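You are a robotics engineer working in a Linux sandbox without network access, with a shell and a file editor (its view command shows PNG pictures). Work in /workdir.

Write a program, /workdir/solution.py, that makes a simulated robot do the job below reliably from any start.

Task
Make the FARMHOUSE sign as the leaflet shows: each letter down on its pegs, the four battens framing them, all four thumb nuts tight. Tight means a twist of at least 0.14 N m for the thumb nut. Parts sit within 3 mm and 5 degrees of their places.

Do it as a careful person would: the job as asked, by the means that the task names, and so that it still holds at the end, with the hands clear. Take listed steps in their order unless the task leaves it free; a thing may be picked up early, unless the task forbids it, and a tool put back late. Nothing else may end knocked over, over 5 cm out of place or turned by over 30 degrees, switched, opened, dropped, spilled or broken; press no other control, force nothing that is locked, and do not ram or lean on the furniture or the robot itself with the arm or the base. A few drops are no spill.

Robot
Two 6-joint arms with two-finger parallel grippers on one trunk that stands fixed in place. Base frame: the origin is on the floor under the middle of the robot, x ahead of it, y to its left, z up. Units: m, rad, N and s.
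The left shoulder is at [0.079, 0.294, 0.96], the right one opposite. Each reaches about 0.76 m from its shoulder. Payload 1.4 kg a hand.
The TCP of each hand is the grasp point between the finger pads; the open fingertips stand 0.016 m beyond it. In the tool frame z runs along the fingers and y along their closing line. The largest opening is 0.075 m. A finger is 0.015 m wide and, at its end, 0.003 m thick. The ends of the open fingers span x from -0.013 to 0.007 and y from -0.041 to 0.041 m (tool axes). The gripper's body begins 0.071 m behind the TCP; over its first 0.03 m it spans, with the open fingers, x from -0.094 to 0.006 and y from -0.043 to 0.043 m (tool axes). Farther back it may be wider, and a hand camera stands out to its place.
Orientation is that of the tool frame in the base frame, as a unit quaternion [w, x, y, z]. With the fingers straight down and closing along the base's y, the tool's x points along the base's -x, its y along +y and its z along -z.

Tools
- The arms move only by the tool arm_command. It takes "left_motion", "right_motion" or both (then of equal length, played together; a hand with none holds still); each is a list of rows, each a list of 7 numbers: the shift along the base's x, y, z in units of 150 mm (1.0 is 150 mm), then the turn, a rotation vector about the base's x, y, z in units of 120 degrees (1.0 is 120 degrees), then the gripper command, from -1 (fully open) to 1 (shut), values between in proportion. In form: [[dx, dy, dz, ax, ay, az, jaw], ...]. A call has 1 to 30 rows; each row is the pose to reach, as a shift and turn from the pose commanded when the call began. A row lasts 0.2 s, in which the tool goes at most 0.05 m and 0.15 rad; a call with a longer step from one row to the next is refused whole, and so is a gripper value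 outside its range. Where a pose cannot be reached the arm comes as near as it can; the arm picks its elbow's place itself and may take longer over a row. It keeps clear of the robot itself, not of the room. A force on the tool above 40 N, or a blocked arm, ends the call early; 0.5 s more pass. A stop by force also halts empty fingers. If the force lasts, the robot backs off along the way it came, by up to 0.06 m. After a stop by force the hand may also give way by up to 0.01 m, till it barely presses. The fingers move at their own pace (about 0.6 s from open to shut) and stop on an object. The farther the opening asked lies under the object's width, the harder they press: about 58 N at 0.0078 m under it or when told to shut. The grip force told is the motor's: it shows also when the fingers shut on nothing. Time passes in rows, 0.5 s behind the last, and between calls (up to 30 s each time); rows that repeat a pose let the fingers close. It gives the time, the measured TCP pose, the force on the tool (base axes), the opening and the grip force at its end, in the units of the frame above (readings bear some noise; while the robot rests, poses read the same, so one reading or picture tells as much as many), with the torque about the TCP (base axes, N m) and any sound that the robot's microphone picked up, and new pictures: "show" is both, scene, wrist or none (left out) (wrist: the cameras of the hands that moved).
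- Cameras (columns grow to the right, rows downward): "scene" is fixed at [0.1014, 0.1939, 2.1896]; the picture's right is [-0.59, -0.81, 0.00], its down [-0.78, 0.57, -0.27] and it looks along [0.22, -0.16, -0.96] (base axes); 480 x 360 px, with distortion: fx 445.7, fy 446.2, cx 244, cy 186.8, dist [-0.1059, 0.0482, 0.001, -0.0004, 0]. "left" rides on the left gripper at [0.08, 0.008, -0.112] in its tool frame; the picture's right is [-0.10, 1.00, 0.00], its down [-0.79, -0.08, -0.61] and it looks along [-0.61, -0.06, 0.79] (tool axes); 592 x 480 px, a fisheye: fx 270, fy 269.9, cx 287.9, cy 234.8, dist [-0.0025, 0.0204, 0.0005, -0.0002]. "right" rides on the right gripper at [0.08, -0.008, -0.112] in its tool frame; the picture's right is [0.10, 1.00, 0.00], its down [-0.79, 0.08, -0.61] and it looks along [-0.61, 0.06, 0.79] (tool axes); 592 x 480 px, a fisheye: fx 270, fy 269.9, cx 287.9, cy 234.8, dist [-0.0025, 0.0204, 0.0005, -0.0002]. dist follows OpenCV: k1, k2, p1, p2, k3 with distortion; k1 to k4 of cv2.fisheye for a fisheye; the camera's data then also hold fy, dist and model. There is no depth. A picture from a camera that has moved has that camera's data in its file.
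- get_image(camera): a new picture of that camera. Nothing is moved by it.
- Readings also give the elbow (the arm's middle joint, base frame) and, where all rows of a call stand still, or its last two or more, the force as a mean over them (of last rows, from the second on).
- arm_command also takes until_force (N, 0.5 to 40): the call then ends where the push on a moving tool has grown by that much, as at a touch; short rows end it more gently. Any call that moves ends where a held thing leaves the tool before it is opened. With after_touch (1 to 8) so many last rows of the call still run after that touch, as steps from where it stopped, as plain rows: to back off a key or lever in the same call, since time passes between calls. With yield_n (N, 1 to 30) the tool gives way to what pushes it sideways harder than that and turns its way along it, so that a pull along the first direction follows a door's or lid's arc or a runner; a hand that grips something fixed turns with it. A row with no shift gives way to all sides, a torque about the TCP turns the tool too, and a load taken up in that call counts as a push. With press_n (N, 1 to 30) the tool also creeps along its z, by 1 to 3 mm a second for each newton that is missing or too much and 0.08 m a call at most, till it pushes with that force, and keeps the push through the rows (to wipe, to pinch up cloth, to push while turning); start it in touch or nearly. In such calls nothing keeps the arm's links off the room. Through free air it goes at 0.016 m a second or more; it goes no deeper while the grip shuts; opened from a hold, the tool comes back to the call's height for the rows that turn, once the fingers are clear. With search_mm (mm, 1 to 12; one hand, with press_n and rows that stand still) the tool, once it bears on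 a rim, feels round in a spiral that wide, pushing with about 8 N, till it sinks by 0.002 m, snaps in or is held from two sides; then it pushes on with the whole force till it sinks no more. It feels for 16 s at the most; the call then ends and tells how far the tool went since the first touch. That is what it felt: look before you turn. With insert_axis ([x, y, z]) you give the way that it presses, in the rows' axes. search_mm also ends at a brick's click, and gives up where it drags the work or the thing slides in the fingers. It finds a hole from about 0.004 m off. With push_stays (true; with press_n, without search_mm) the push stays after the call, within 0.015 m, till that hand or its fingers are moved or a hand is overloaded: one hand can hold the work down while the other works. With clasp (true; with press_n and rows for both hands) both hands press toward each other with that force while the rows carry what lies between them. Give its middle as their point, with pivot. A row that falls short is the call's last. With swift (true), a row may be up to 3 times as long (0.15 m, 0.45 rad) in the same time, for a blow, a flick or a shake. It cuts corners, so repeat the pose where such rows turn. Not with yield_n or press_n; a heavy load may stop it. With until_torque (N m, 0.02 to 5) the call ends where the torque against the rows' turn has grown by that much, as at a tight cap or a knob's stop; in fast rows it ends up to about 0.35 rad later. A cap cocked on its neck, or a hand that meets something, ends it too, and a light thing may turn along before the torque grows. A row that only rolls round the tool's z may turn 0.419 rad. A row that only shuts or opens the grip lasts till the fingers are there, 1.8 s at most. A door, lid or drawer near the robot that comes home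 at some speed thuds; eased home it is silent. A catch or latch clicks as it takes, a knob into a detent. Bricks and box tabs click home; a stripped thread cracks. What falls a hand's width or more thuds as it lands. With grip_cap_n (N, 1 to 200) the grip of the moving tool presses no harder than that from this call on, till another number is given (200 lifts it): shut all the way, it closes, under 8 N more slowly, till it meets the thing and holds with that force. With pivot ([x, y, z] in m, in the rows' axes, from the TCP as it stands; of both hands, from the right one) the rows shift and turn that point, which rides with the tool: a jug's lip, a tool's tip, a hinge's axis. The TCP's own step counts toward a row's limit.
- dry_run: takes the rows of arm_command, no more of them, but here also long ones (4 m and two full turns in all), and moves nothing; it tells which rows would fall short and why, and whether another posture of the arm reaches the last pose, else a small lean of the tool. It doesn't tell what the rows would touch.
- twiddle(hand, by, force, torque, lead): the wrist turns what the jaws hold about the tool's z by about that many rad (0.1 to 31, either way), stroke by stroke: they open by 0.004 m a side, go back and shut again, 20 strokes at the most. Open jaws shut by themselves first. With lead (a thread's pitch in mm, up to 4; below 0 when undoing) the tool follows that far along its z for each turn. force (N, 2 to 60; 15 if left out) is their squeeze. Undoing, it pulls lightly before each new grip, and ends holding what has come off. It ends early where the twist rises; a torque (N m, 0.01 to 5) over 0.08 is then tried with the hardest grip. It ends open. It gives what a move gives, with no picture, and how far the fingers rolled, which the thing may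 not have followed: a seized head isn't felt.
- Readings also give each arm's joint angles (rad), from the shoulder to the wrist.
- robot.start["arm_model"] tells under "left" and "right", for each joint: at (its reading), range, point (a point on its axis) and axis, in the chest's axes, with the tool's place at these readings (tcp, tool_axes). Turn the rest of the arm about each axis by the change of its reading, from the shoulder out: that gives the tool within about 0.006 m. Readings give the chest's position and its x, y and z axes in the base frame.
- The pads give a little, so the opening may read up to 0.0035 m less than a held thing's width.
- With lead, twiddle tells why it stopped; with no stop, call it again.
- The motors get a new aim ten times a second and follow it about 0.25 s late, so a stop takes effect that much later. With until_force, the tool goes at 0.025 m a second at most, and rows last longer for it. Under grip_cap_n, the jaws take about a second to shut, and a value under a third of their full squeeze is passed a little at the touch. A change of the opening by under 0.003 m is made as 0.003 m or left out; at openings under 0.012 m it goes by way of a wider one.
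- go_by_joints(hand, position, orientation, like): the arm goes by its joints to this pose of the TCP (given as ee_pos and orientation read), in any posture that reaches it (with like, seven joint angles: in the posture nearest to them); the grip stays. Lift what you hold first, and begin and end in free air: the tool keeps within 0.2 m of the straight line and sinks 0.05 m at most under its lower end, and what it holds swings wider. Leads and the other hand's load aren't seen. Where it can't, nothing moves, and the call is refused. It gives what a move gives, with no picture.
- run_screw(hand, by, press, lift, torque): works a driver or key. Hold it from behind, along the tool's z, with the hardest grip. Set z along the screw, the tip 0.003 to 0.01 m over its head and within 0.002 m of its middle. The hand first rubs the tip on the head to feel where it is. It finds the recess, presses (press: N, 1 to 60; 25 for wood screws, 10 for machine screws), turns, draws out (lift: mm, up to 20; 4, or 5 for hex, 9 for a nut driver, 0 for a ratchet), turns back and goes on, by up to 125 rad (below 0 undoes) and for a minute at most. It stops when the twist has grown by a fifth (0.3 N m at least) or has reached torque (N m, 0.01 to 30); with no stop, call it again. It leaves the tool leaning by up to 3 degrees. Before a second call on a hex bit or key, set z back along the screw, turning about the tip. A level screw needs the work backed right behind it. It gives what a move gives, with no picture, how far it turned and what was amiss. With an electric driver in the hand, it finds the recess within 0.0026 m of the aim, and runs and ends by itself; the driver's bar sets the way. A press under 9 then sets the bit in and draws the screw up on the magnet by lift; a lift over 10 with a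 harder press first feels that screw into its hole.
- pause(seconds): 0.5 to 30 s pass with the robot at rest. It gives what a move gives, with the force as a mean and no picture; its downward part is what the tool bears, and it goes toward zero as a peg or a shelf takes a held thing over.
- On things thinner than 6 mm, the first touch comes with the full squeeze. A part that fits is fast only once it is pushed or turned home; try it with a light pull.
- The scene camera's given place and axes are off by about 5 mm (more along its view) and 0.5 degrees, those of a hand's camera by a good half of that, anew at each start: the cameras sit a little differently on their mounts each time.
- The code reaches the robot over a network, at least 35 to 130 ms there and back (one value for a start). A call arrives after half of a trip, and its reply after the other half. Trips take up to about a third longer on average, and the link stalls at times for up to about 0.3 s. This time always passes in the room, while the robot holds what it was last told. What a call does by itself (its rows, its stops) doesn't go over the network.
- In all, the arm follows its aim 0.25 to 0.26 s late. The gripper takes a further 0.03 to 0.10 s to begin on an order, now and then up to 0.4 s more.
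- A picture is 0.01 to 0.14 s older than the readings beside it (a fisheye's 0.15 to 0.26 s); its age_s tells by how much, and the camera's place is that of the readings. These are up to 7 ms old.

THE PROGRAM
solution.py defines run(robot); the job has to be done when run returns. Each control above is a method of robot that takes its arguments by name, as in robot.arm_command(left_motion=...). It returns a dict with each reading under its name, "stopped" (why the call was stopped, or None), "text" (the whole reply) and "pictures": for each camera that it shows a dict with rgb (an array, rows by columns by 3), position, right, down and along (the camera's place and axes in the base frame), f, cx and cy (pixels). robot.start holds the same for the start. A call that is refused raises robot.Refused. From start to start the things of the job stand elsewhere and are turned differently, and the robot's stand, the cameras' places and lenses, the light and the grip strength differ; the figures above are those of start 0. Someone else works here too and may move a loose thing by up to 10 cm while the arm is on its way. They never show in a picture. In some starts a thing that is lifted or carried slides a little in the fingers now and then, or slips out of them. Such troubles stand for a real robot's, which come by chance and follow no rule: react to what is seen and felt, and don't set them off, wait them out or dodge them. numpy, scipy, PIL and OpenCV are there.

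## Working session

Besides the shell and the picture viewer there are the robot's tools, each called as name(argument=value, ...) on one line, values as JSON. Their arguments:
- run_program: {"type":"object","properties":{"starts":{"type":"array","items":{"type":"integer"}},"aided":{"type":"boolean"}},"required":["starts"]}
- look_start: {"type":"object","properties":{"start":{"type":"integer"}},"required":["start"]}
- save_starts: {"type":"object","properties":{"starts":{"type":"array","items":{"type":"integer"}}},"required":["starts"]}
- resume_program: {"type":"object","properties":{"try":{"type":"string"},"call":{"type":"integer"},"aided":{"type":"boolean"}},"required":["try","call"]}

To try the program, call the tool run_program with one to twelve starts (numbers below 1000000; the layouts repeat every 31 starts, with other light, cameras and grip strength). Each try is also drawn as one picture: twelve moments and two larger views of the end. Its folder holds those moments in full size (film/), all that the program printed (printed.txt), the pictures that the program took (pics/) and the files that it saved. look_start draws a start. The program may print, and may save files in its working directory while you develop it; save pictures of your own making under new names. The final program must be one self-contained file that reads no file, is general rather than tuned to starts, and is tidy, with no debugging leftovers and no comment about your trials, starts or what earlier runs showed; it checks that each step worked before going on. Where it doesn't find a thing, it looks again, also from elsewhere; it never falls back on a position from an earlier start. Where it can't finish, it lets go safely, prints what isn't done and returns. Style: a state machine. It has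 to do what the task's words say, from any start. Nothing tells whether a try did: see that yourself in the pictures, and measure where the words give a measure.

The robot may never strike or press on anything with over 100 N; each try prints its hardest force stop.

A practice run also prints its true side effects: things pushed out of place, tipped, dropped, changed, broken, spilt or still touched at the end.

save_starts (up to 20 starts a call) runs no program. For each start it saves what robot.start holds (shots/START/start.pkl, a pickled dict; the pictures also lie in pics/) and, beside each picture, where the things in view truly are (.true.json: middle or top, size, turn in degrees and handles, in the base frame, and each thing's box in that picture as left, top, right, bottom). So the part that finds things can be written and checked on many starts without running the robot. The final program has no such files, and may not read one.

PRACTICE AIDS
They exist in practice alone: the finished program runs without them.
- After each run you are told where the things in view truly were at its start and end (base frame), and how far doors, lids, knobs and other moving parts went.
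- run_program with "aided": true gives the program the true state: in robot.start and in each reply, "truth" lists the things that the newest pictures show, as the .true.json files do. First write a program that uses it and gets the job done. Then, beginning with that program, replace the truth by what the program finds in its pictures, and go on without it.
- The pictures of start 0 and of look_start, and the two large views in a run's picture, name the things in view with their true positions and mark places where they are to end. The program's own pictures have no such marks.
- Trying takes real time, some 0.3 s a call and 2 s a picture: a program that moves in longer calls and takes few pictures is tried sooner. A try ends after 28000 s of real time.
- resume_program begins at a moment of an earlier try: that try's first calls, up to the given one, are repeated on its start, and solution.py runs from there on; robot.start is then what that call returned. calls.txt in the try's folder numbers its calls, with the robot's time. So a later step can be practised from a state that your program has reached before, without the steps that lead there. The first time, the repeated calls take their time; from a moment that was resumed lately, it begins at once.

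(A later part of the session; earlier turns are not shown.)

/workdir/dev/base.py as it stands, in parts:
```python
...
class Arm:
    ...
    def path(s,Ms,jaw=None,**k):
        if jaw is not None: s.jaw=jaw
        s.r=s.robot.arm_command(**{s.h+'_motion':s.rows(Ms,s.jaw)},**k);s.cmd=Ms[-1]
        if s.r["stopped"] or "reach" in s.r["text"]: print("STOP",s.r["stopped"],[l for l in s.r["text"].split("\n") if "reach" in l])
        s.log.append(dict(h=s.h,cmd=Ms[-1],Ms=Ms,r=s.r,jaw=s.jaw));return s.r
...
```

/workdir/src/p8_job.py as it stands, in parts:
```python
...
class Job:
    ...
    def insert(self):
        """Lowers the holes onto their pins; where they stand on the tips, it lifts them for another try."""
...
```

```bash
cd /workdir; cat src/p6_plan.py src/p7_cell.py
```

```text
# ---------------------------------------------------------------- the table and what lies on it

BOARD_SOLID = (BOARD, shift(z=MAT_Z / 2))
PINS = [(PIN, frame(at=foot)) for foot in PEGS] + [(STUD, frame(at=foot)) for foot in STUDS]
PLACES = {LETTERS[name]: [letter_place(name)] for name in WORD}
PLACES[SHORT] = [flat(side * STUD_X * MM, 0, SHORT.height / 2, np.pi / 2) for side in (-1, 1)]
PLACES[LONG] = [shift(0, side * STUD_Y * MM, LONG.height / 2) for side in (-1, 1)]
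PLACES[NUT] = [frame(at=foot + UP * (LONG.height + NUT.height / 2)) for foot in STUDS]
LEAFLET_X, LEAFLET_Y = 0.29, 0.2
STEPS = ("letter", "short batten", "long batten", "nut")


def gap_to(solids, points):
    """The least distance of points from (shape, pose) solids, up to 30 mm."""
    least = 30 * MM
    low, high = points.min(0), points.max(0)
    for shape, pose in solids:
        centre = pose[:3, 3]
        if norm(centre - np.clip(centre, low, high)) < shape.radius + shape.height + least:
            least = min(least, shape.gap((points - centre) @ pose[:3, :3]).min())
    return least


def height_above_ground(points):
    return min(points[:, 2].min() - TABLE_Z, gap_to([BOARD_SOLID, (MAT, MAT_PLACE)], points))


def on_table(shape, pose):
    """Whether a part could lie there; the pictures on the leaflet are no parts."""
    x, y, z = pose[:3, 3]
    on_leaflet = abs(x) < LEAFLET_X - 0.05 and y > (LEAFLET_Y if shape.kind == "letter" else LEAFLET_Y + 0.08)
    return abs(x) < 0.62 and -0.21 < y < 0.42 and TABLE_Z - 8 * MM < z < 50 * MM and not on_leaflet


class Part:
    """A part of the kit: its pose in the board's frame, if known, and the place it has been put on."""

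    def __init__(self, shape):
        self.shape = shape
        self.pose, self.merit, self.place = None, 0.0, None
        self.last_seen = None
        self.failures = 0

    def forget(self):
        if self.pose is not None:
            self.last_seen = self.pose[:3, 3]
        self.pose, self.merit, self.place = None, 0.0, None

    def covers(self, shape, pose):
        """Whether another thing at that pose would be this one, seen again."""
        offset = pose[:3, 3] - self.pose[:3, 3]
        return ((norm(offset[:2]) < 20 * MM and abs(offset[2]) < 11 * MM)
                or self.shape.gap(apply(inverse(self.pose), pose[:3, 3])) < 5 * MM
                or shape.gap(apply(inverse(pose), self.pose[:3, 3])) < 5 * MM)


class Lost(Trouble):
    """A part is not where it should be."""

    def __init__(self, part):
        super().__init__(f"the {part.shape.name} does not show where it should be")
        part.forget()


class Table:
    """What is known of the parts."""

    def __init__(self):
        self.parts = [Part(shape) for shape, places in PLACES.items() for _ in places]

    def solids(self, but=None):
        return [(part.shape, part.pose) for part in self.parts if part.pose is not None and part is not but]

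    def landmarks(self):
        return [(part.shape, part.pose) for part in self.parts if part.place is not None and part.shape is not NUT]

    def missing(self):
        return [part for part in self.parts if part.pose is None]

    def open_parts(self):
        """The parts of the first step that is not done."""
        for kind in STEPS:
            parts = [part for part in self.parts if part.shape.kind == kind and part.place is None]
            if parts:
                return parts
        return []

    def free_places(self, shape):
        return [place for place in PLACES[shape] if not any(part.place is place for part in self.parts)]

    def note(self, shape, fit):
        """Takes in a sighting, unless a better one contradicts it."""
        rivals = [part for part in self.parts if part.pose is not None and part.covers(shape, fit.pose)]
        if not on_table(shape, fit.pose) or any(part.place is not None or part.merit >= fit.merit for part in rivals):
            return
        loose = [part for part in self.parts if part.shape is shape and part.place is None]
        own = min(loose, key=lambda part: (part not in rivals, part.merit), default=None)
        if own is not None and own.merit < fit.merit:
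            for part in rivals:
                part.forget()
            own.pose, own.merit = fit.pose, fit.merit

    def search(self, view, around, reach, floor=MAT_Z):
        """Looks in a picture for the kinds of parts that are missing or doubtful."""
        wanted = {part.shape for part in self.parts if part.place is None
                  and (part.pose is None or (part.shape.kind == "letter" and part.merit < 0.6 * part.shape.size))}
        names = [name for name in WORD if LETTERS[name] in wanted]
        found = [(LETTERS[name], fit) for name, fit in find_letters(view, names, floor, around, reach)] if names else []
        if SHORT in wanted:
            found += [(SHORT, fit) for fit in find_battens(view, SHORT, floor, around, reach + 0.05, np.arange(0, 180, 4) * DEG)]
        if LONG in wanted:
            found += [(LONG, fit) for fit in find_battens(view, LONG, floor, around, 0.35, np.arange(-21, 21.1, 1.5) * DEG)]
        if NUT in wanted:
            found += [(NUT, fit) for fit in find_nuts(view, floor, around, reach + 0.05)]
        for shape, fit in sorted(found, key=lambda pair: -pair[1].merit):
            if fit.share > 0.75:
                self.note(shape, fit)


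# ---------------------------------------------------------------- planning holds and moves

PAD = np.array([0, 0, 10 * MM])
HOVER = 35 * MM
LEANS = (0, 6, -6, 12, -12, 18, -18, 24, -24, 30, -30)
PITCHES = np.array([10, 0, 20, 30, 40, -12]) * DEG


def hand_outline():
    """Points in mm on one finger, with the jaws shut, and on the hand's body and camera."""
    finger = []
    for z in (16, 12, 8, 4, 0, -6, -12, -20, -28, -38):
        thickness = np.interp(z, FINGER_BACK[::-1, 2], FINGER_BACK[::-1, 1])
        far = np.interp(z, FINGER_PAD[:0:-1, 2], FINGER_PAD[:0:-1, 0]) - 1
        finger += [(x, y, z) for x in np.linspace(far, 6.5, int((6.5 - far) / (4 if z > -10 else 8)) + 2) for y in (0, thickness)]
    body = [(x, y, -56) for x in np.linspace(-94, 12, 8) for y in np.linspace(-62, 62, 9)]
    camera = [(x, y, z) for x in (68, 94) for y in (-21, 0, 21) for z in (-99, -123)]
    return np.array(finger) * MM, np.array(body + camera) * MM


FINGER_POINTS, BODY_POINTS = hand_outline()


def hand_points(opening):
    finger = FINGER_POINTS + [0, opening / 2, 0]
    return np.vstack([finger, finger * [1, -1, 1], BODY_POINTS])


def reach_cost(arm, tool):
    """How awkward a pose is for an arm; infinite where it is out of reach or too near the trunk."""
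    joints = arm.joints_for(tool)
    room = arm.room(joints)
    body = apply(tool, BODY_POINTS)
    ahead, aside, _ = apply(arm.calibration.board, body).T
    inward = aside * arm.outward
    near = ahead[inward > -0.25].min(initial=1)
    if (room < 0.01 or inward.max() > 0.24 or near < 0.14
            or any(np.abs(joints - other).max() < 0.12 for other in arm.refused)):
        return np.inf
    front = max(LEAFLET_Y, tool[1, 3] + 0.01 if tool[2, 3] < 0.06 else 0)
    leaflet = (body[:, 1] - front - 0.2 * body[:, 2])[np.abs(body[:, 0]) < LEAFLET_X].max(initial=0)
    stretch, fold = max(-20 * DEG - joints[2], 0), max(joints[2] - 45 * DEG, 0)
    return 8 * max(0.2 - room, 0) + stretch + 4 * stretch ** 2 + 6 * fold + 60 * (max(0.175 - near, 0) + leaflet)


def pose_cost(arm, tool):
    """The reach cost of a pose together with the way up from it."""
    cost = reach_cost(arm, tool)
    return cost if np.isinf(cost) else max(cost, reach_cost(arm, shift(z=HOVER) @ tool))


class Hold:
    """A way to hold a part: the tool in the part's frame as it comes to grip, and once it has gripped."""

    def __init__(self, shape, grip, flip, pitch, lean=0.0, rise=0.0):
        x, y, closing, width = grip
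        self.width, self.lean = width * MM, lean
        height = -shape.height / 2 + rise + (9.5 + 6.5 * abs(np.sin(pitch)) - 6 * (1 - np.cos(pitch))) * MM
        yaw = (closing - 90 + flip) * DEG
        self.tool = frame(pointing(yaw, pitch), (x * MM, y * MM, height)) @ frame(at=-PAD)
        about = np.array([x * MM, y * MM, height + 12 * MM * abs(np.sin(lean))])
        self.coming = frame(turn([lean, 0, 0]) @ pointing(yaw, pitch), about) @ frame(at=-PAD)
        self.opening = min(self.width + 16 * MM, FULL_OPENING)
        self.cost = 1.5 * abs(pitch - 8 * DEG) + 6 * abs(lean) + rise / (3 * MM)


def holds_on(shape, grips, lean):
    for rank, grip in enumerate(grips):
        for flip in (0, 180):
            for pitch in PITCHES:
                for rise in (0, 3 * MM):
                    hold = Hold(shape, grip, flip, pitch, lean, rise)
                    hold.cost += 0.2 * rank
                    yield hold


class Plan:
    """Which arms take a part by which holds, and where to; place is None for a stop on the way."""

    def __init__(self, part, holds, goal, place, cost):
        self.part, self.holds, self.goal, self.place, self.cost = part, holds, goal, place, cost


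class Planner:
    def __init__(self, table, arms):
        self.table, self.arms = table, arms
        self.tried = []

    def obstacles(self, part, pose):
        return self.table.solids(but=part) + PINS + ([BOARD_SOLID] if pose[2, 3] < 5 * MM else [])

    def pick_cost(self, arm, part, pose, hold):
        """The cost of taking a part with a hold; sets the hold's opening to what leaves most room."""
        tool = pose @ hold.coming
        cost = pose_cost(arm, tool)
        if np.isinf(cost):
            return cost
        solids, best = self.obstacles(part, pose) + [(part.shape, pose)], -1
        for spare in (16, 11, 7):
            opening = min(hold.width + spare * MM, FULL_OPENING)
            points = apply(tool, hand_points(opening))
            gap = gap_to(solids, points) if height_above_ground(points) > 1.5 * MM else -1
            if gap > best:
                best, hold.opening = gap, opening
            if best > 5 * MM:
                break
        tried = sum(side == arm.side and norm(six(inverse(other) @ tool) * [1, 1, 1, 0.1, 0.1, 0.1]) < 0.02
                    for side, other in self.tried)
        return cost + hold.cost + 2 * tried + max(6 - best / MM, 0) ** 2 / 6 if best > 1 * MM else np.inf

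    def put_cost(self, arm, part, goal, tool_in_part, width):
        tool = goal @ tool_in_part
        cost = pose_cost(arm, tool)
        if np.isinf(cost):
            return cost
        points = apply(tool, hand_points(width + 5 * MM))
        gap = gap_to(self.obstacles(part, goal), points)
        if gap < 0.5 * MM or height_above_ground(points) < 0.5 * MM:
            return np.inf
        return cost + max(4 - gap / MM, 0) ** 2 / 6

    def picks(self, part, pose):
        """For each team of arms, the holds that each of them can get, cheapest first."""
        shape = part.shape
        leans = np.array(LEANS if isinstance(shape, Batten) else [0]) * DEG
        for team in [self.arms] if shape is LONG else [[arm] for arm in self.arms]:
            for lean in leans:
                options = {}
                for arm in team:
                    holds = holds_on(shape, self.grips(arm, shape, pose), lean)
                    if shape is LONG:
                        holds = [hold for hold in holds if hold.tool[0, 0] * hold.tool[0, 3] > 0]
                    costs = [(self.pick_cost(arm, part, pose, hold), hold) for hold in holds]
                    options[arm] = sorted((pair for pair in costs if np.isfinite(pair[0])), key=lambda pair: pair[0])
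                if all(options.values()):
                    yield options
                    if max(own[0][0] for own in options.values()) < 0.6:
                        break

    @staticmethod
    def grips(arm, shape, pose):
        if shape is LONG:
            return [grip for grip in shape.grips if grip[0] * pose[0, 0] * arm.outward > 0]
        return shape.grips

    def best(self, part, picks, goals):
        """The cheapest plan that takes a part to one of the (goal, place) pairs, or None."""
        best = None
        for options in picks:
            for goal, place in goals:
                holds, total = {}, 0.0
                for arm, own in options.items():
                    least = np.inf
                    for cost, hold in own:
                        if cost < least:
                            cost += self.put_cost(arm, part, goal, hold.tool, hold.width)
                            if cost < least:
                                least, holds[arm] = cost, hold
                    total += least / len(options)
                if np.isfinite(total) and (best is None or total < best.cost):
                    best = Plan(part, holds, goal, place, total)
        return best

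    def goals(self, shape):
        turns = (0, np.pi) if shape.symmetric else (0,)
        return [(place @ flat(0, 0, 0, yaw), place) for place in self.table.free_places(shape) for yaw in turns]

    def direct(self, part, pose):
        return self.best(part, list(self.picks(part, pose)), self.goals(part.shape))

    def stops(self, part):
        """Free poses on the mat for a part, those nearest to where it belongs first."""
        shape = part.shape
        spots = [(x, -0.118) for x in np.arange(-0.36, 0.361, 0.02)]
        spots += [(side * 0.365, y) for side in (-1, 1) for y in np.arange(-0.1, 0.11, 0.025)]
        homes = np.array([place[:2, 3] for place in self.table.free_places(shape)] or [part.pose[:2, 3]])
        spots.sort(key=lambda spot: norm(homes - spot, axis=1).min() + 0.3 * norm(part.pose[:2, 3] - spot))
        solids = self.table.solids(but=part) + [BOARD_SOLID]
        rim = shape.rim * [1, 1, 0]
        for x, y in spots:
            poses = [flat(x, y, MAT_Z + shape.height / 2, yaw) for yaw in np.arange(0, 360, 30) * DEG]
            poses = [pose for pose in poses if gap_to(solids, apply(pose, rim)) > 13 * MM
                     and (np.abs(apply(inverse(MAT_PLACE) @ pose, rim)[:, :2]) < MAT.outline.max(0) + 4 * MM).all()]
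            if poses:
                yield poses

    def by_way_of_a_stop(self, part):
        """A plan that first lays a part down where it can be taken better, or None."""
        picks, best = list(self.picks(part, part.pose)), None
        if not picks:
            return None
        for count, poses in enumerate(self.stops(part)):
            for pose in poses:
                first = self.best(part, picks, [(pose, None)])
                second = first and (best is None or first.cost < best.cost) and self.direct(part, pose)
                if second and (best is None or first.cost + second.cost < best.cost):
                    first.cost += second.cost
                    best = first
            if best and count >= 1:
                break
        return best

    def plan(self, part):
        direct = self.direct(part, part.pose)
        if direct and (direct.cost < 3 or part.shape is LONG):
            return direct
        other = self.by_way_of_a_stop(part)
        return other if other and (not direct or other.cost + 1.5 < direct.cost) else direct

    def set_aside(self, part, held):
        """A plan that lays a held part on a free stop, or None."""
        for poses in self.stops(part):
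            costs = [sum(self.put_cost(arm, part, pose, inverse(grasp), arm.opening) for arm, grasp in held.items())
                     for pose in poses]
            if min(costs) < 3:
                return Plan(part, dict.fromkeys(held), poses[np.argmin(costs)], None, min(costs))
        return None

    @staticmethod
    def viewpoint(arm, spot, distance, yaw=None):
        """A pose from which the arm's camera sees a spot well, or None."""
        sight = np.array([-np.sin(20 * DEG), 0, np.cos(20 * DEG)])
        best, least = None, np.inf
        for own in np.arange(0, 360, 30) * DEG:
            for pitch in np.array([-25, -10, 5, 20, 35]) * DEG:
                R = pointing(own, pitch)
                for stretch in (1, 1.25, 1.55):
                    tool = frame(R, spot - R @ (stretch * distance * sight + nominal_mount(arm.side)[:3, 3]))
                    cost = abs(pitch + 10 * DEG) + 2 * (stretch - 1)
                    cost += 0.3 * abs(arm.joints_for(tool)[5]) if yaw is None else abs(wrap(own - yaw))
                    if cost < least and apply(tool, hand_points(FULL_OPENING))[:, 2].min() > 55 * MM:
                        cost += reach_cost(arm, tool)
                        if cost < least:
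                            best, least = tool, cost
        return best
# ---------------------------------------------------------------- looking and moving over the table

IN_HAND = np.array([3 * MM, 3 * MM, 3 * MM, 0.1, 0.1, 0.1])
SURVEY = [(0.1, -0.125), (0.28, -0.125), (0.41, -0.06), (0.41, 0.08), (0.36, 0.22), (0.17, 0.15), (0.2, 0.28),
          (0.5, 0.18), (0.5, -0.1), (0.0, 0.0), (0.2, 0.0)]


class Cell:
    """The robot at its table: pictures tied to the board, and moves that keep clear of things."""

    def __init__(self, robot):
        self.body = Body(robot)
        self.calibration = self.body.calibration
        self.arms = list(self.body.arms.values())
        self.table = Table()
        self.planner = Planner(self.table, self.arms)
        self.parked = set()
        self.load, self.held = None, {}

    def see(self, arm, learn=True):
        """A picture, with its tool's pose fitted to the board where that is in sight."""
        view = self.body.look(arm)
        doubt = self.calibration.doubt(arm.side, arm.q, arm.way)
        if np.trace(doubt[3:, 3:]) > 0.03 ** 2:
            view.tool = self.calibration.board @ arm.tool
            board = find_board(view, self.calibration.state[2])
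            view.tool = arm.tool if board is None else inverse(board) @ view.tool
            doubt = doubt if board is None else 100 * MODEL_DOUBT
        if arm in self.held:
            self.load.pose = view.tool @ self.held[arm]
        fit = fit_board(view, 4 * doubt, (8, 5, 3, 2, 2), self.table.solids(), self.table.landmarks())
        view.tied = fit.share > 0.6 and fit.count > 80
        if view.tied:
            view.tool = fit.pose
            if learn:
                self.calibration.update(arm.side, arm.q, arm.way, fit.pose, fit.information)
            if arm.gains is None:
                arm.gains = colour_gains(view)
        view.to_arm = inverse(view.tool) @ arm.tool
        return view

    def measure(self, view, part, pose, spread=LYING):
        """Fits a part near a pose; gives None if it is not there."""
        shape, others = part.shape, self.table.solids(but=part)
        if shape is NUT:
            fit = view.fit(nut_edges, pose, [0.01, 0.01, 0.004, 0.01, 0.01, 0.01], (6, 4, 3, 2, 2), others)
            return fit if fit.share > 0.75 and fit.count > 25 else None

        def starts():
            yield pose
            yield fit_lying(view, shape, pose, others).pose
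            for slide in (3 * MM, -3 * MM, 6 * MM, -6 * MM, 10 * MM, -10 * MM):
                yield shift(*(slide * view.tool[:3, 0])) @ pose
                yield shift(*(slide * view.tool[:3, 2])) @ pose

        best = Fit(pose)
        for start in starts():
            fit = view.fit(shape.close_edges, pose, spread, (6, 4, 2, 2), others, start=start)
            best = fit if fit.merit > best.merit else best
            if best.share > 0.92:
                break
        return best if best.share > 0.8 and best.count > 25 else None

    def locate(self, part, arms, spread=LYING):
        """Measures a part with the cameras of the hands that are at it, and gives their views."""
        views, poses = {}, {}
        for arm in arms:
            views[arm] = self.see(arm, learn=len(self.held) < 2)
            guess = views[arm].tool @ self.held[arm] if self.held else part.pose
            fit = self.measure(views[arm], part, guess, spread)
            if not fit:
                raise Lost(part)
            poses[arm] = fit.pose
        part.pose = fit.pose
        if len(arms) == 2:
            ends = {self.end_of(arm, pose): pose for arm, pose in poses.items()}
            a, b = (apply(ends[end], np.r_[part.shape.holes[end], 0]) for end in (0, 1))
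            across = unit(np.cross(ends[0][:3, 2] + ends[1][:3, 2], b - a))
            part.pose = frame(np.c_[unit(b - a), across, np.cross(unit(b - a), across)], (a + b) / 2)
        for arm in self.held:
            self.held[arm] = inverse(views[arm].tool) @ part.pose
        return views

    @staticmethod
    def end_of(arm, pose):
        """Which of a long batten's two holes is on this arm's side."""
        return int(pose[0, 0] * arm.outward > 0)

    def check_neighbours(self, view, part):
        """Measures the loose parts in sight near a part again, and forgets those that are gone."""
        for other in self.table.parts:
            if other is part or other.pose is None or other.place is not None or other.shape in (LONG, NUT):
                continue
            if norm(other.pose[:3, 3] - part.pose[:3, 3]) < 0.1:
                shown = view.visible_edges(other.shape.edges, other.pose, self.table.solids(but=other))
                if len(shown) > 0.7 * len(other.shape.edges(apply(inverse(other.pose), view.eye))):
                    fit = self.measure(view, other, other.pose)
                    if fit:
                        other.pose = fit.pose

    def outline(self, arm):
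        """Points of the hand and of what it holds, in the tool's frame."""
        points = hand_points(arm.opening)
        if arm not in self.held:
            return points
        return np.vstack([points, apply(self.held[arm], self.load.shape.rim)])

    def route(self, arm, goal):
        """True joint angles that lead up, across and down to a pose."""
        points, solids = self.outline(arm), self.table.solids(but=self.load) + PINS
        for height in (28 * MM, 42 * MM, 60 * MM) if arm in self.held else (60 * MM,):
            def raised(tool):
                return shift(z=max(height - apply(tool, points)[:, 2].min(), 0)) @ tool

            start, end = arm.joints_for(raised(arm.tool)), arm.joints_for(raised(goal))
            tools = [raised(arm.tool_at(joints)) for joints in np.linspace(start, end, 40)]
            if min(gap_to(solids, apply(tool, points)) for tool in tools) > 10 * MM:
                break
        steps = np.array([six(inverse(A) @ B) for A, B in zip(tools, tools[1:])])
        rows = np.r_[0, np.cumsum(np.maximum(norm(steps[:, :3], axis=1) / 0.038, norm(steps[:, 3:], axis=1) / 0.118))]
        picks = np.interp(np.linspace(0, rows[-1], int(rows[-1]) + 2), rows, np.arange(40))
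        across = [arm.joints_for(between(tools[min(int(i), 38)], tools[min(int(i), 38) + 1], i - min(int(i), 38)))
                  for i in picks]
        return arm.line(arm.tool, tools[0], 0.025) + across + across[-1:] + arm.line(tools[-1], goal, 0.025)

    def travel(self, goals):
        """Takes arms to their poses, after the arm that has none has made way."""
        for arm in self.arms:
            if arm not in goals:
                self.park(arm)
        self.parked -= set(goals)
        self.body.follow({arm: self.route(arm, goal) for arm, goal in goals.items()})

    def park(self, arm):
        if arm not in self.parked:
            rest = inverse(self.calibration.board) @ frame(pointing(0), (0.33, -0.41 * arm.outward, 0.94))
            self.body.follow({arm: self.route(arm, rest)})
            self.parked.add(arm)

    def look_at(self, arm, spot, distance, yaw=None):
        tool = self.planner.viewpoint(arm, np.asarray(spot), distance, yaw)
        if tool is None:
            return None
        self.travel({arm: tool})
        return self.see(arm)
```

```bash
cd /workdir; cat src/p8_job.py; cat dev/harness.py dev/dv.py dev/rec.py dev/ed.py dev/sm.py dev/show.py dev/pl1.py
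```

```text
# ---------------------------------------------------------------- the job

ENGAGE = {"letter": PEG_HEIGHT, "short batten": STUD_HEIGHT, "long batten": STUD_HEIGHT - LONG.height / 2}
TOLERANCE = {"letter": 1.4, "short batten": 1.1, "long batten": 1.0}
MOST_FAILURES = 8


class Job:
    """The state machine: each state is a method that returns the next one."""

    def __init__(self, robot):
        self.robot = robot
        self.cell = Cell(robot)
        self.body, self.table, self.planner = self.cell.body, self.cell.table, self.cell.planner
        self.plan = None
        self.attempts, self.pinned, self.grasps = 0, set(), {}
        self.aims = {}
        self.troubles = 0

    def run(self, state):
        while state:
            try:
                state = state()
            except (Trouble, self.robot.Refused) as trouble:
                print(f"{state.__name__}: {trouble}")
                self.troubles += 1
                state = self.recover if self.troubles < 60 else None

    def wake(self):
        """Finds the board with each hand's camera."""
        for arm in self.cell.arms:
            self.body.take_command(arm)
            for x, y in ((0.33, 0.15), (0.4, 0.1), (0.28, 0.1)):
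                if self.cell.see(arm).tied:
                    break
                self.cell.travel({arm: inverse(self.cell.calibration.board)
                                  @ frame(pointing(0), (x, -y * arm.outward, 0.97))})
            else:
                print("The board is not in sight.")
                return self.finish
        return self.calibrate

    def calibrate(self):
        """Looks at the board in several postures, which tells how far each arm's readings are off."""
        for arm in self.cell.arms:
            side = arm.outward
            for x, distance, yaw in ((0.18, 0.28, 0), (0.2, 0.22, 55), (0.12, 0.2, -30), (0.18, 0.2, 90)):
                self.cell.look_at(arm, (side * x, -0.01, 0), distance, (90 + side * yaw) * DEG)
        return self.survey

    def survey(self):
        """Looks over the table until no part is missing."""
        for spots, wanted in ((SURVEY[:6], self.table.parts), (SURVEY[6:], self.table.open_parts())):
            for arm in self.cell.arms[::-1]:
                for x, y in spots:
                    spot = (arm.outward * x, y, MAT_Z)
                    view = any(part.pose is None for part in wanted) and self.cell.look_at(arm, spot, 0.22)
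                    if view:
                        self.table.search(view, spot, 0.14)
        return self.choose

    def seek(self):
        """Looks for the missing parts where they were last seen, then everywhere."""
        for part in self.table.missing():
            for distance, yaw in ((0.26, None), (0.22, 30 * DEG), (0.22, 150 * DEG)):
                if part.pose is None and part.last_seen is not None:
                    spot = np.r_[part.last_seen[:2], MAT_Z]
                    arm = min(self.cell.arms, key=lambda arm: -arm.outward * spot[0])
                    view = self.cell.look_at(arm, spot, distance, yaw)
                    for floor in (MAT_Z, 8 * MM):
                        if view and part.pose is None:
                            self.table.search(view, spot, 0.15, floor)
            part.last_seen = None
        return self.survey if any(part.pose is None for part in self.table.open_parts()) else self.choose

    def choose(self):
        """Picks the next part of the present step and plans its way."""
        parts = self.table.open_parts()
        if not parts or max(part.failures for part in parts) > MOST_FAILURES or parts[0].shape is NUT:
            return self.finish
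        known = [part for part in parts if part.pose is not None]
        if len(known) < len(parts):
            for part in parts:
                part.failures += 2 * (part.pose is None)
            return self.seek
        known.sort(key=lambda part: part.pose[1, 3] if part.shape is LONG else abs(PLACES[part.shape][0][0, 3]))
        for part in known:
            self.plan = self.planner.direct(part, part.pose)
            if self.plan and self.plan.cost < 2 + part.failures:
                return self.vet
        self.plan = min(filter(None, map(self.planner.plan, known)), key=lambda plan: plan.cost, default=None)
        return self.vet if self.plan else self.finish

    def vet(self):
        """Has the robot confirm that it can take the plan's poses."""
        plan = self.plan
        for arm, hold in plan.holds.items():
            for tool in (plan.part.pose @ hold.coming, plan.goal @ hold.tool):
                if not self.body.allows(arm, tool) or not self.body.allows(arm, shift(z=HOVER) @ tool):
                    return self.choose
        return self.approach

    def approach(self):
        """Brings the open hands over the part and measures it from there."""
        part, holds = self.plan.part, self.plan.holds
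        planned = part.pose
        self.cell.travel({arm: shift(z=HOVER) @ planned @ hold.coming for arm, hold in holds.items()})
        self.body.jaws({arm: hold.opening for arm, hold in holds.items()})
        for height in (19 * MM, 0):
            views = self.cell.locate(part, holds)
            for arm, hold in holds.items():
                if height:
                    self.cell.check_neighbours(views[arm], part)
                change = six(inverse(planned @ hold.coming) @ part.pose @ hold.coming)
                if norm(change[:3]) > 12 * MM or norm(change[3:]) > 10 * DEG:
                    raise Trouble(f"the {part.shape.name} lies otherwise than planned")
            self.aims = {arm: shift(z=height) @ part.pose @ hold.coming @ views[arm].to_arm for arm, hold in holds.items()}
            self.body.settle(self.aims, 2.5 * MM + height / 4)
        return self.grip

    def grip(self):
        """Shuts the fingers, lifts the part a little and measures how it sits in them."""
        part, holds = self.plan.part, self.plan.holds
        misses = {arm: six(inverse(self.aims[arm]) @ arm.tool) * [1, 0, 1, 0, 1, 0] for arm in holds}
        self.body.jaws(dict.fromkeys(holds, 0.0))
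        if any(abs(arm.opening - hold.width) > 8 * MM for arm, hold in holds.items()):
            raise Trouble(f"the fingers missed the {part.shape.name}")
        self.cell.load = part
        self.cell.held = {arm: inverse(hold.tool @ small(misses[arm])) for arm, hold in holds.items()}
        self.body.move({arm: shift(z=25 * MM) @ arm.tool for arm in holds}, 0.01, free=False)
        self.attempts, self.pinned = 0, set()
        return self.carry

    def sight_load(self):
        """Measures the held part, and keeps for each arm the tool's pose in that part's frame."""
        cell = self.cell
        views = cell.locate(cell.load, list(cell.held), IN_HAND)
        self.grasps = {arm: inverse(cell.held[arm]) @ view.to_arm for arm, view in views.items()}

    def tools_for(self, pose):
        return {arm: pose @ grasp for arm, grasp in self.grasps.items()}

    def carry(self):
        """Takes the part over its goal."""
        plan = self.plan
        self.sight_load()
        if any(np.isinf(self.planner.put_cost(arm, plan.part, plan.goal, inverse(grasp), arm.opening - 3 * MM))
               for arm, grasp in self.cell.held.items()):
            raise Trouble(f"the {plan.part.shape.name} sits otherwise in the fingers than planned")
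        self.take_over(shift(z=10 * MM + (0 if plan.place is None else ENGAGE[plan.part.shape.kind])) @ plan.goal)
        return self.lay_down if plan.place is None else self.align

    def take_over(self, above):
        if len(self.grasps) == 1:
            self.cell.travel(self.tools_for(above))
            return
        height = STUD_HEIGHT + 18 * MM + LONG.height / 2
        for pose in (self.cell.load.pose, above):
            self.body.move(self.tools_for(shift(z=height - pose[2, 3]) @ pose), 0.012, free=False)

    def lay_down(self):
        """Sets the part down at its stop on the mat."""
        for height in (6 * MM, 0):
            self.sight_load()
            self.body.move(self.tools_for(shift(z=height) @ self.plan.goal), 0.005, free=False)
        return self.release

    def holes(self, pose):
        """The lower ends of the held part's holes at a pose."""
        shape = self.plan.part.shape
        return apply(pose, at_height(shape.holes, 0 if shape is LONG else -shape.height / 2))

    def align(self):
        """Steers the holes over their pegs or studs, just above the tips."""
        part = self.plan.part
        dither = 0.8 * MM * (self.attempts > 1) * np.array([np.cos(2.4 * self.attempts), np.sin(2.4 * self.attempts)])
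        tips = shift(*dither, ENGAGE[part.shape.kind]) @ self.plan.goal
        for step in range(6):
            self.sight_load()
            steer = self.steer_one if len(self.grasps) == 1 else self.steer_two
            if steer(tips, (TOLERANCE[part.shape.kind] + 0.2 * step) * MM):
                break
        else:
            self.sight_load()
        return self.insert

    def steer_one(self, tips, tolerance):
        """Corrects one hand so that its shoulder alone will lower the holes onto the tips; True if they are there."""
        (arm,), pose = self.grasps, self.plan.part.pose
        holes = self.holes(pose)
        rates = arm.rates(holes.mean(0))
        slope = rates[:3, 1] / rates[2, 1]
        errors = self.holes(tips) - holes
        height = -errors[:, 2].mean()
        misses = (errors + slope * height)[:, :2]
        worst = norm(misses, axis=1).max()
        if not 1.5 * MM < height < 7 * MM or worst > 5 * MM or np.ptp(errors[:, 2]) > 2.5 * MM:
            self.body.move(self.tools_for(shift(*(slope * 4 * MM)) @ tips), 0.003)
        elif worst > tolerance:
            wanted = np.r_[misses.mean(0), wrap(yaw_of(tips) - yaw_of(pose))]
            rates = np.r_[rates[:2] - np.outer(slope[:2], rates[2]), rates[5:]]
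            self.body.follow({arm: [arm.joints + np.r_[0, 0, 0, np.linalg.solve(rates[:, 3:], 0.8 * wanted)]]})
        else:
            return True
        return False

    def steer_two(self, tips, tolerance):
        """Corrects the hands whose end of a long batten is not on its stud yet; True if those ends are over the tips."""
        pose = self.plan.part.pose
        errors = self.holes(shift(z=4 * MM) @ tips) - self.holes(pose)
        loose = {arm: errors[self.cell.end_of(arm, pose)] for arm in self.grasps if arm not in self.pinned}
        if all(norm(error[:2]) < tolerance and abs(error[2]) < 2.5 * MM for error in loose.values()):
            return True
        self.body.move({arm: shift(*error) @ arm.tool for arm, error in loose.items()}, 0.003, free=False)
        return False

    def insert(self):
        """Lowers the holes onto their pins; where they stand on the tips, it lifts them for another try."""
        part = self.plan.part
        tips = shift(z=ENGAGE[part.shape.kind]) @ self.plan.goal
        over = self.tools_for(tips)
        loose = [arm for arm in over if arm not in self.pinned]
        paths = {}
        for arm in loose:
            start = arm.joints
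            if len(over) == 1:
                drop = min(over[arm][2, 3] - 1 * MM - arm.tool[2, 3], 0)
                start = start + np.eye(6)[1] * drop / arm.rates(arm.tool[:3, 3])[2, 1]
            tool = arm.tool_at(start)
            paths[arm] = (list(np.linspace(arm.joints, start, 4)[1:]) + [start]
                          + arm.line(tool, shift(z=over[arm][2, 3] - 9 * MM - tool[2, 3]) @ tool, 0.002))
        self.body.follow(paths, free=False)
        self.pinned |= {arm for arm in loose if arm.tool[2, 3] < over[arm][2, 3] - 4 * MM}
        return self.seat if len(self.pinned) == len(over) else self.retry

    def seat(self):
        """Pushes the part down along its pins."""
        home = self.tools_for(self.plan.goal)
        self.body.move(home, 0.004, push=-5 * UP)
        if all(arm.tool[2, 3] < tool[2, 3] + 4 * MM for arm, tool in home.items()):
            return self.release
        self.pinned = set()
        return self.retry

    def retry(self):
        """Lifts the holes that have not gone on back over the tips."""
        over = self.tools_for(shift(z=ENGAGE[self.plan.part.shape.kind] + 9 * MM) @ self.plan.goal)
        self.body.move({arm: tool for arm, tool in over.items() if arm not in self.pinned}, 0.005, free=False)
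        self.attempts += 1
        if self.attempts > 8:
            raise Trouble(f"the {self.plan.part.shape.name} does not go onto its pins")
        return self.align

    def release(self):
        """Lets go and draws the hands up."""
        cell, arms = self.cell, list(self.cell.held)
        self.body.relax(arms)
        self.body.jaws({arm: min(arm.opening + 8 * MM, FULL_OPENING) for arm in arms})
        cell.load.pose = self.plan.goal
        cell.load, cell.held = None, {}
        self.body.move({arm: shift(z=HOVER) @ arm.tool for arm in arms}, 0.01)
        return self.check

    def check(self):
        """Measures where the part has come to lie."""
        part, goal = self.plan.part, self.plan.goal
        self.cell.locate(part, self.plan.holds)
        self.cell.calibration.loosen_board(0.5 * MM)
        if self.plan.place is not None:
            if norm((self.holes(part.pose) - self.holes(goal)) * [1, 1, 0.6], axis=1).max() > 2.5 * MM:
                raise Trouble(f"the {part.shape.name} is not down on its place")
            part.pose, part.place = goal, self.plan.place
        return self.choose

    def recover(self):
        """Frees the hands after a step that did not work."""
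        cell = self.cell
        if self.plan:
            self.plan.part.failures += 1
            self.planner.tried += [(arm.side, aim) for arm, aim in self.aims.items()]
        self.aims = {}
        if cell.held and min(arm.opening for arm in cell.held) > 8 * MM:
            return self.set_aside
        return self.let_go

    def set_aside(self):
        """Lays a part that is still in the fingers on a free spot, by the readings alone."""
        cell, held = self.cell, self.cell.held
        self.plan = self.planner.set_aside(cell.load, held)
        if self.plan and self.plan.part.failures <= MOST_FAILURES + 2:
            self.grasps = {arm: inverse(grasp) for arm, grasp in held.items()}
            self.body.move({arm: shift(z=HOVER) @ arm.tool for arm in held}, 0.01, free=False)
            cell.load.pose = next(arm.tool @ grasp for arm, grasp in held.items())
            self.take_over(shift(z=20 * MM) @ self.plan.goal)
            self.body.move(self.tools_for(self.plan.goal), 0.004, free=False)
        return self.let_go

    def let_go(self):
        """Opens the fingers and draws the hands up; what they held has to be found again."""
        cell = self.cell
        if cell.load:
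            cell.load.pose = next(arm.tool @ grasp for arm, grasp in cell.held.items())
            cell.load.forget()
        cell.load, cell.held = None, {}
        busy = [arm for arm in cell.arms if arm not in cell.parked]
        for arm in busy:
            if arm.jaw > 0.9:
                self.body.relax([arm])
                self.body.jaws({arm: min(arm.opening + 10 * MM, FULL_OPENING)})
        for arm in busy:
            if arm.tool[2, 3] < 60 * MM:
                self.body.move({arm: shift(z=HOVER) @ arm.tool})
        return self.choose

    def finish(self):
        """Clears the hands and tells what is not done."""
        for arm in self.cell.arms:
            self.cell.park(arm)
        left = [part.shape.name for part in self.table.parts if part.place is None]
        print("Not done: " + ", ".join(left) if left else "The sign is finished.")
        return None


def run(robot):
    job = Job(robot)
    job.run(job.wake)
"""dev wrapper: logs, checkpoints, resume"""
import sys,os,io,traceback,copyreg
import dv
from dv import *
from rec import Rec
class Pk(pickle.Pickler):
    def persistent_id(s,o):
        if isinstance(o,Rec): return 'robot'
        if isinstance(o,Shape): return 'shape:'+o.name
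        if isinstance(o,np.ndarray) and o.shape==(4,4):
            for sh,ps in PLACES.items():
                for i,p in enumerate(ps):
                    if p is o: return 'place:%s:%d'%(sh.name,i)
SH={s.name:s for s in list(PLACES)+[BOARD,MAT,PIN,STUD]}
def dumps(o): f=io.BytesIO();Pk(f).dump(o);return f.getvalue()
def loads(b,robot=None):
    class Un(pickle.Unpickler):
        def persistent_load(s,i):
            if i=='robot': return robot
            a=i.split(':');return SH[a[1]] if a[0]=='shape' else PLACES[SH[a[1]]][int(a[2])]
    return Un(io.BytesIO(b)).load()
LOG=[];ST=['',None]
def note(*a):
    open('trace.txt','a').write(' '.join(str(x) for x in a)+'\n')
def mm(v,d=1): return '('+','.join('%.*f'%(d,x*1000) for x in np.ravel(v))+')'
def install(R):
    see0=Cell.see;meas0=Cell.measure;fb0=dv.fit_board;last={}
    def fb(*a,**k): last['f']=fb0(*a,**k);return last['f']
    dv.fit_board=fb
    def see(s,arm,*a,**k):
        before=arm.tool;v=see0(s,arm,*a,**k);f=last['f'];v.n=R.n
        LOG.append(dict(n=R.n,state=ST[0],side=arm.side,tool=v.tool,model=before,mount=arm.mount,gains=arm.gains,opening=arm.opening,q=arm.q,cmd=arm.command,board=s.calibration.board,tied=v.tied,fits=[],solids=[(a.name,b) for a,b in s.table.solids()]))
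        note('  see',R.n,arm.side[0],'%.2f/%d'%(f.share,f.count),mm(f.pose[:3,3]-before[:3,3]),'o%.1f'%(arm.opening*1e3));return v
    def meas(s,view,part,pose,*a,**k):
        f=meas0(s,view,part,pose,*a,**k);LOG[-1]['fits'].append((part.shape.name,pose,f and f.pose));j=ST[1]
        if j.plan and part is j.plan.part:
            if f is None: note('    fit',part.shape.name,'none')
            else:
                ref=j.plan.goal if ST[0] in('align','check','insert','lay_down') else pose
                h=at_height(part.shape.holes,-part.shape.height/2);h=h[norm(apply(ref,h)-view.tool[:3,3],axis=1)<.25]
                note('    fit',part.shape.name,'%.2f/%d'%(f.share,f.count),*[mm(x) for x in apply(f.pose,h)-apply(ref,h)],'tilt%.1f'%(tilt_of(f.pose)/DEG))
        return f
    fo0=Body.follow
    def fo(s,paths,*a,**k):
        try: fo0(s,paths,*a,**k)
        finally:
            if ST[0] in('insert','lay_down','screw','seat','tighten'): note('    move',R.n,*[mm(arm.tool[:3,3]-arm.tool_at(p[-1])[:3,3])+' F'+str(R.last[arm.side+'_force']) for arm,p in paths.items()])
    Body.follow=fo
    Cell.see=see;Cell.measure=meas
def find_checkpoint(robot):
    t=robot.start['t']
    for f in sorted(glob.glob('/workdir/runs/*/ck.pkl'))[::-1]:
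        try: C=pickle.load(open(f,'rb'))
        except Exception: continue
        for n,(tt,q,state,b) in sorted(C.items())[::-1]:
            if abs(tt-t)<1e-3 and np.allclose(q,robot.start['left_joint angles']+robot.start['right_joint angles'],atol=2e-3): return n,state,b
def main(robot,stop=None,first=None,hook=None):
    R=Rec(robot);R.last=robot.start;install(R);CK={}
    if robot.start['t']>0:
        n,name,b=find_checkpoint(robot);job=loads(b,R);R.n=n;state=getattr(job,first or name);print('resumed',n,name)
    else: job=Job(R);state=job.wake
    ST[1]=job;t0=time.time();dv.print=lambda *a:note('PRINT',*a)
    def wrapstate(name):
        f=getattr(Job,name)
        def g(s):
            ST[0]=name;r=R.last;CK[R.n]=(r['t'],list(r['left_joint angles'])+list(r['right_joint angles']),name,dumps(s))
            pl=s.plan;extra=''
            if name=='approach': extra='%s %s cost%.1f at%s yaw%.0f tilt%.0f '%(pl.part.shape.name,'stop' if pl.place is None else '',pl.cost,mm(pl.part.pose[:3,3],0),yaw_of(pl.part.pose)/DEG,tilt_of(pl.part.pose)/DEG)+' '.join('%s w%.0f o%.0f p%.0f l%.0f'%(a.side,h.width*1e3,h.opening*1e3,np.arcsin(h.tool[2,0])/-DEG,h.lean/DEG) for a,h in pl.holds.items())
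            note(name,R.n,'t%.0f'%r['t'],'rt%.0f'%(time.time()-t0),extra)
            if name=='choose': flush()
            if stop and stop(s,name): return None
            try: return f(s)
            except Exception as e: note('!!',type(e).__name__,e,R.n);raise
        g.__name__=name;setattr(Job,name,g)
    def flush():
        pickle.dump(CK,open('ck.pkl','wb'));pickle.dump((LOG,R.calls),open('log.pkl','wb'))
    for name in dv.STATES if hasattr(dv,'STATES') else [k for k,f in vars(Job).items() if callable(f) and f.__code__.co_argcount==1 and not k.startswith('_') and 'return self.' in (__import__('inspect').getsource(f)) or k=='finish']: wrapstate(name)
    try:
        if hook: hook(job,R)
        else: job.run(getattr(job,state.__name__))
    finally:
        r=R.last;CK[R.n]=(r['t'],list(r['left_joint angles'])+list(r['right_joint angles']),'choose',dumps(job));flush()
        note('end',R.n,'board',job.cell.calibration.state[:4])
import glob,pickle,json,sys,time
for _f in sorted(glob.glob('/workdir/src/p[0-9]*.py')): exec(compile(open(_f).read(),_f,'exec'))
from base import save,gam,loadpic,truth,campose
np.set_printoptions(precision=4,suppress=True,linewidth=170)
def draw(view,items,s=2,crop=None,g=0.7):
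    im=cv2.resize(gam(np.asarray(view.lens['rgb']),g),None,fx=s,fy=s,interpolation=cv2.INTER_CUBIC)
    for pts,col in items:
        for u in view.pixels(pts):
            if abs(u).max()<2000: cv2.circle(im,tuple((((u+.5)*s-.5)*4).round().astype(int)),3,col,-1,cv2.LINE_AA,2)
    if crop is not None:
        u=view.pixels(np.asarray(crop[0],float));im=cv2.getRectSubPix(im,crop[1],(float(u[0]*s),float(u[1]*s)))
    return im
def tile(ims,n):
    ims=list(ims)+[ims[0]*0]*(-len(ims)%n);return np.vstack([np.hstack(ims[i:i+n]) for i in range(0,len(ims),n)])
import pickle,numpy as np
class Rec:
    """wraps the robot and keeps the replies"""
    def __init__(s,robot): s._r=robot;s.start=robot.start;s.Refused=robot.Refused;s.calls=[];s.n=0
    def __getattr__(s,name):
        f=getattr(s._r,name)
        def g(**k):
            s.n+=1;r=f(**k);s.last=r if 'left_joint angles' in r and 't' in r else s.last
            s.calls.append((s.n,name,k,{a:b for a,b in r.items() if a!='pictures'}))
            for c in r.get('pictures',{}).values(): c['call']=s.n
            return r
        return g
def sub(p,*pairs):
    import glob
    p=glob.glob('/workdir/src/'+p+'*')[0];s=open(p).read()
    for a,b in zip(pairs[::2],pairs[1::2]):
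        if isinstance(a,tuple):
            assert s.count(a[0])==1,(p,a,s.count(a[0]));i=s.index(a[0]);j=s.index(a[1],i) if a[1] else len(s);s=s[:i]+b+s[j:]
        else:
            assert s.count(a)==1,(p,a,s.count(a));s=s.replace(a,b)
    open(p,'w').write(s)
import sys,glob,re
for f in sorted(glob.glob('/workdir/runs/'+sys.argv[1]+'*/trace.txt')):
    print('==',f.split('/')[3]);line='';st=''
    for l in open(f):
        w=l.split()
        if l.startswith('approach'):
            if line: print(line)
            line=' '.join(w[1:2]+w[4:])+' |' if '-v' in sys.argv else w[1]+' '+l[l.index(w[3])+len(w[3]):l.index('cost')].strip()+' |';st=''
        elif l.startswith('!!'): line+=' ['+' '.join(w[1:])+']'
        elif l.startswith('PRINT'): 
            if ':' not in w[1]: line+=' <'+' '.join(w[1:])[:80]+'>'
        elif not l.startswith(' '):
            st=w[0]
            if st not in('grip','carry','release','check','choose','insert','seat'): line+=' '+{'align':'a','retry':'R'}.get(st,st)+(w[1] if st in('seek','survey','end') else '')
            if st=='finish': line+=' '+w[2]+' '+w[3]
        elif w[0]=='see' and st in('align',): line+='.'
    print(line)
from dv import *
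from harness import SH,mm
def load(run):
    d=glob.glob('/workdir/runs/'+run+'*')[0];L,C=pickle.load(open(d+'/log.pkl','rb'));return d,{e['n']:e for e in L},{c[0]:c for c in C}
def view(run,n,cache={}):
    if run not in cache:
        d,L,C=load(run);fs=sorted(f for f in glob.glob(d+'/pics/*.png') if not os.path.basename(f).startswith('000'))
        ns=[k for k,c in sorted(C.items()) if c[1]=='get_image'];cache[run]=(d,L,dict(zip(ns,fs[-len(ns):])))
    d,L,F=cache[run];e=L[n];c=loadpic(F[n]);v=View(c,e['tool'],e['mount'],e['opening'],np.ones(3) if e['gains'] is None else e['gains']);return v,e
import os
def overlay(run,n,s=3,size=(480,400),at=(0,0,0.0),dots=True,g=0.7):
    v,e=view(run,n);it=[]
    for name,p0,p in e['fits'][-1:] if dots==1 else e['fits'] if dots else []:
        sh=SH[name];P=p if p is not None else p0
        ed=v.visible_edges(nut_edges if sh is NUT else sh.close_edges,P);it.append((apply(P,ed[:,:3]),(0,255,0) if p is not None else (255,0,0)))
    im=draw(v,it,s,(apply(v.tool,np.array(at)),size) if size else None,g);cv2.putText(im,str(n),(5,20),0,.7,(255,255,0),2);return im
if __name__=='__main__':
    ims=[];s=3;size=(480,400);dots=1;run=None;at=(0,0,0.);cols=4;g=.7
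    for a in sys.argv[1:]:
        if '=' in a: exec(a)
        elif '_' in a: run=a
        else: ims.append(overlay(run,int(a),s,size,at,dots,g))
    save('o',tile(ims,min(cols,len(ims))))
from lay import *
def fake(st):
    B,T=layout(st);cal=Calibration();cal.state[:4]=[*B[:3,3],yaw_of(B)]
    arms=[Arm(s,cal,{s+'_joint angles':[0,0,0,1.57,1.57,1.57,0],s+'_opening':.075}) for s in SIDES]
    tb=Table()
    for t in T:
        n=t['name'];sh=LETTERS[n[4].upper()] if 'letter' in n else SHORT if 'short' in n else LONG if 'long' in n else NUT if 'nut' in n else None
        if sh is None: continue
        M=inverse(B)@flat(*t['centre'],t['yaw']*DEG)
        if t['tilt']>3 and sh is not NUT:
            q=apply(inverse(MAT_PLACE),M[:3,3])[:2];o=np.abs(q)-MAT.outline.max(0);d=np.zeros(3);d[o.argmax()]=np.sign(q[o.argmax()])
            M[:3,:3]=turn(np.cross(UP,d)*t['tilt']*DEG)@M[:3,:3]
        ps=[p for p in tb.parts if p.shape is sh and p.pose is None]
        if ps and not any(p.pose is not None and p.covers(sh,M) for p in tb.parts): ps[0].pose=M;ps[0].merit=100
    return tb,arms,Planner(tb,arms)
def desc(pl):
    return '%s%s:%s%.1f'%(pl.part.shape.name[0] if pl.part.shape.kind=='letter' else pl.part.shape.name[:2],'' if pl.place is not None else '*',''.join(a.side[0]+('(%d)'%round(h.lean/DEG) if h.lean else '') for a,h in pl.holds.items()),pl.cost)
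if __name__=='__main__':
  for st in (map(int,sys.argv[1:]) if sys.argv[1:] else range(31)):
    tb,arms,P=fake(st);t0=time.time();o=[]
    for k in range(30):
        ps=[p for p in tb.open_parts() if p.pose is not None and p.shape is not NUT]
        if not ps:
            un=[p for p in tb.open_parts() if p.shape is not NUT]
            if not un: break
            for p in un: p.place=tb.free_places(p.shape)[0];p.pose=p.place;o.append('?'+p.shape.name[:2])
            continue
        ps.sort(key=lambda p:abs(PLACES[p.shape][0][0,3])+(p.pose[1,3] if p.shape is LONG else 0));pl=None
        for p in ps:
            pl=P.direct(p,p.pose)
            if pl and pl.cost<2.5: break
        else:
            pls=[x for x in(P.plan(p) for p in ps) if x];pl=min(pls,key=lambda x:x.cost,default=None)
        if pl is None: o.append('STUCK'+str([p.shape.name for p in ps]));break
        o.append(desc(pl));pl.part.pose=pl.goal;pl.part.place=pl.place
    print(st,*o,'%.0fs'%(time.time()-t0),flush=True)
```

```bash
cd /workdir; cat > solution.py <<'E'
import sys; sys.path.insert(0,'/workdir/dev')
import numpy as np
def run(robot):
    for rows in ([[0.1*i,0,0,0,0,0,-1] for i in range(1,6)], [[0.45*i,0,0,0,0,0,-1] for i in range(1,6)], [[-0.4*i,-0.2*i,-0.1*i,0,0,0,-1] for i in range(1,6)], [[0,-0.4*i,0.1*i,0,0,0,-1] for i in range(1,6)],[[0,0,0,0,0,0.3*i,-1] for i in range(1,6)]):
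        r=robot.dry_run(left_motion=rows)
        print({k:v for k,v in r.items() if k!='pictures'})
E
```

```text
(no output)
```

run_program(starts=[0])

```text
start 0: the program ran to its end; ended at 1 s after 5 calls; force stops 0; side effects: none; picture: runs/018_start0/film.png
truly, at the start (base frame, m): short batten middle [0.357, 0.276, 0.747], turned -176.0 degrees; tin f letter middle [0.359, 0.346, 0.747], turned -106.0 degrees; tin a letter middle [0.292, 0.166, 0.746], turned -94.0 degrees; long batten middle [0.574, -0.093, 0.747], turned -90.0 degrees; tin r letter middle [0.481, 0.33, 0.746], turned 19.0 degrees; tin h letter middle [0.258, -0.02, 0.746], turned -164.0 degrees; short batten middle [0.572, -0.472, 0.747], turned -47.0 degrees; tin o letter middle [0.302, -0.501, 0.746], turned -9.0 degrees; tin u letter middle [0.292, -0.415, 0.746], turned -93.0 degrees; long batten middle [0.524, -0.073, 0.747], turned -90.0 degrees; tin s letter middle [0.27, -0.183, 0.746], turned -122.0 degrees; tin e letter middle [0.274, -0.272, 0.746], turned 67.0 degrees; tin m letter middle [0.299, 0.089, 0.746], turned -152.0 degrees; thumb nut middle [0.585, 0.27, 0.747], turned 115.0 degrees; thumb nut middle [0.623, -0.237, 0.739], turned 11.0 degrees; thumb nut middle [0.596, 0.365, 0.739], turned -70.0 degrees
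truly, at the end (base frame, m): short batten middle [0.357, 0.276, 0.747], turned -176.0 degrees; tin f letter middle [0.359, 0.346, 0.747], turned -106.0 degrees; tin a letter middle [0.292, 0.166, 0.746], turned -94.0 degrees; long batten middle [0.574, -0.093, 0.747], turned -90.0 degrees; tin r letter middle [0.481, 0.33, 0.746], turned 19.0 degrees; tin h letter middle [0.258, -0.02, 0.746], turned -164.0 degrees; short batten middle [0.572, -0.472, 0.747], turned -47.0 degrees; tin o letter middle [0.302, -0.501, 0.746], turned -9.0 degrees; tin u letter middle [0.292, -0.415, 0.746], turned -93.0 degrees; long batten middle [0.524, -0.073, 0.747], turned -90.0 degrees; tin s letter middle [0.27, -0.183, 0.746], turned -122.0 degrees; tin e letter middle [0.274, -0.272, 0.746], turned 67.0 degrees; tin m letter middle [0.299, 0.089, 0.746], turned -152.0 degrees; thumb nut middle [0.585, 0.27, 0.747], turned 115.0 degrees; thumb nut middle [0.623, -0.237, 0.739], turned 11.0 degrees; thumb nut middle [0.596, 0.365, 0.739], turned -70.0 degrees
{'stopped': None, 'text': 'every row is in reach', 'every row is in reach': ''}
{'stopped': None, 'text': 'left hand would fall short: row 2, 3, 4, 5 (row 2: joint 4 at its end (1 is at the shoulder); short by 0.013 m and 0.0 rad; no clear posture reaches the last pose from here)', 'left hand would fall short': 'row 2, 3, 4, 5 (row 2: joint 4 at its end (1 is at the shoulder); short by 0.013 m and 0.0 rad; no clear posture reaches the last pose from here)'}
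{'stopped': None, 'text': 'every row is in reach', 'every row is in reach': ''}
{'stopped': None, 'text': 'left hand would fall short: row 3, 4, 5 (row 3: joint 4 at its end (1 is at the shoulder); short by 0.027 m and 0.0 rad; no clear posture reaches the last pose from here)', 'left hand would fall short': 'row 3, 4, 5 (row 3: joint 4 at its end (1 is at the shoulder); short by 0.027 m and 0.0 rad; no clear posture reaches the last pose from here)'}
{'stopped': None, 'text': 'left hand would fall short: row 3, 4, 5 (row 3: joint 6 at its end (1 is at the shoulder); short by 0.002 m and 0.07 rad; no clear posture reaches the last pose from here)', 'left hand would fall short': 'row 3, 4, 5 (row 3: joint 6 at its end (1 is at the shoulder); short by 0.002 m and 0.07 rad; no clear posture reaches the last pose from here)'}
```

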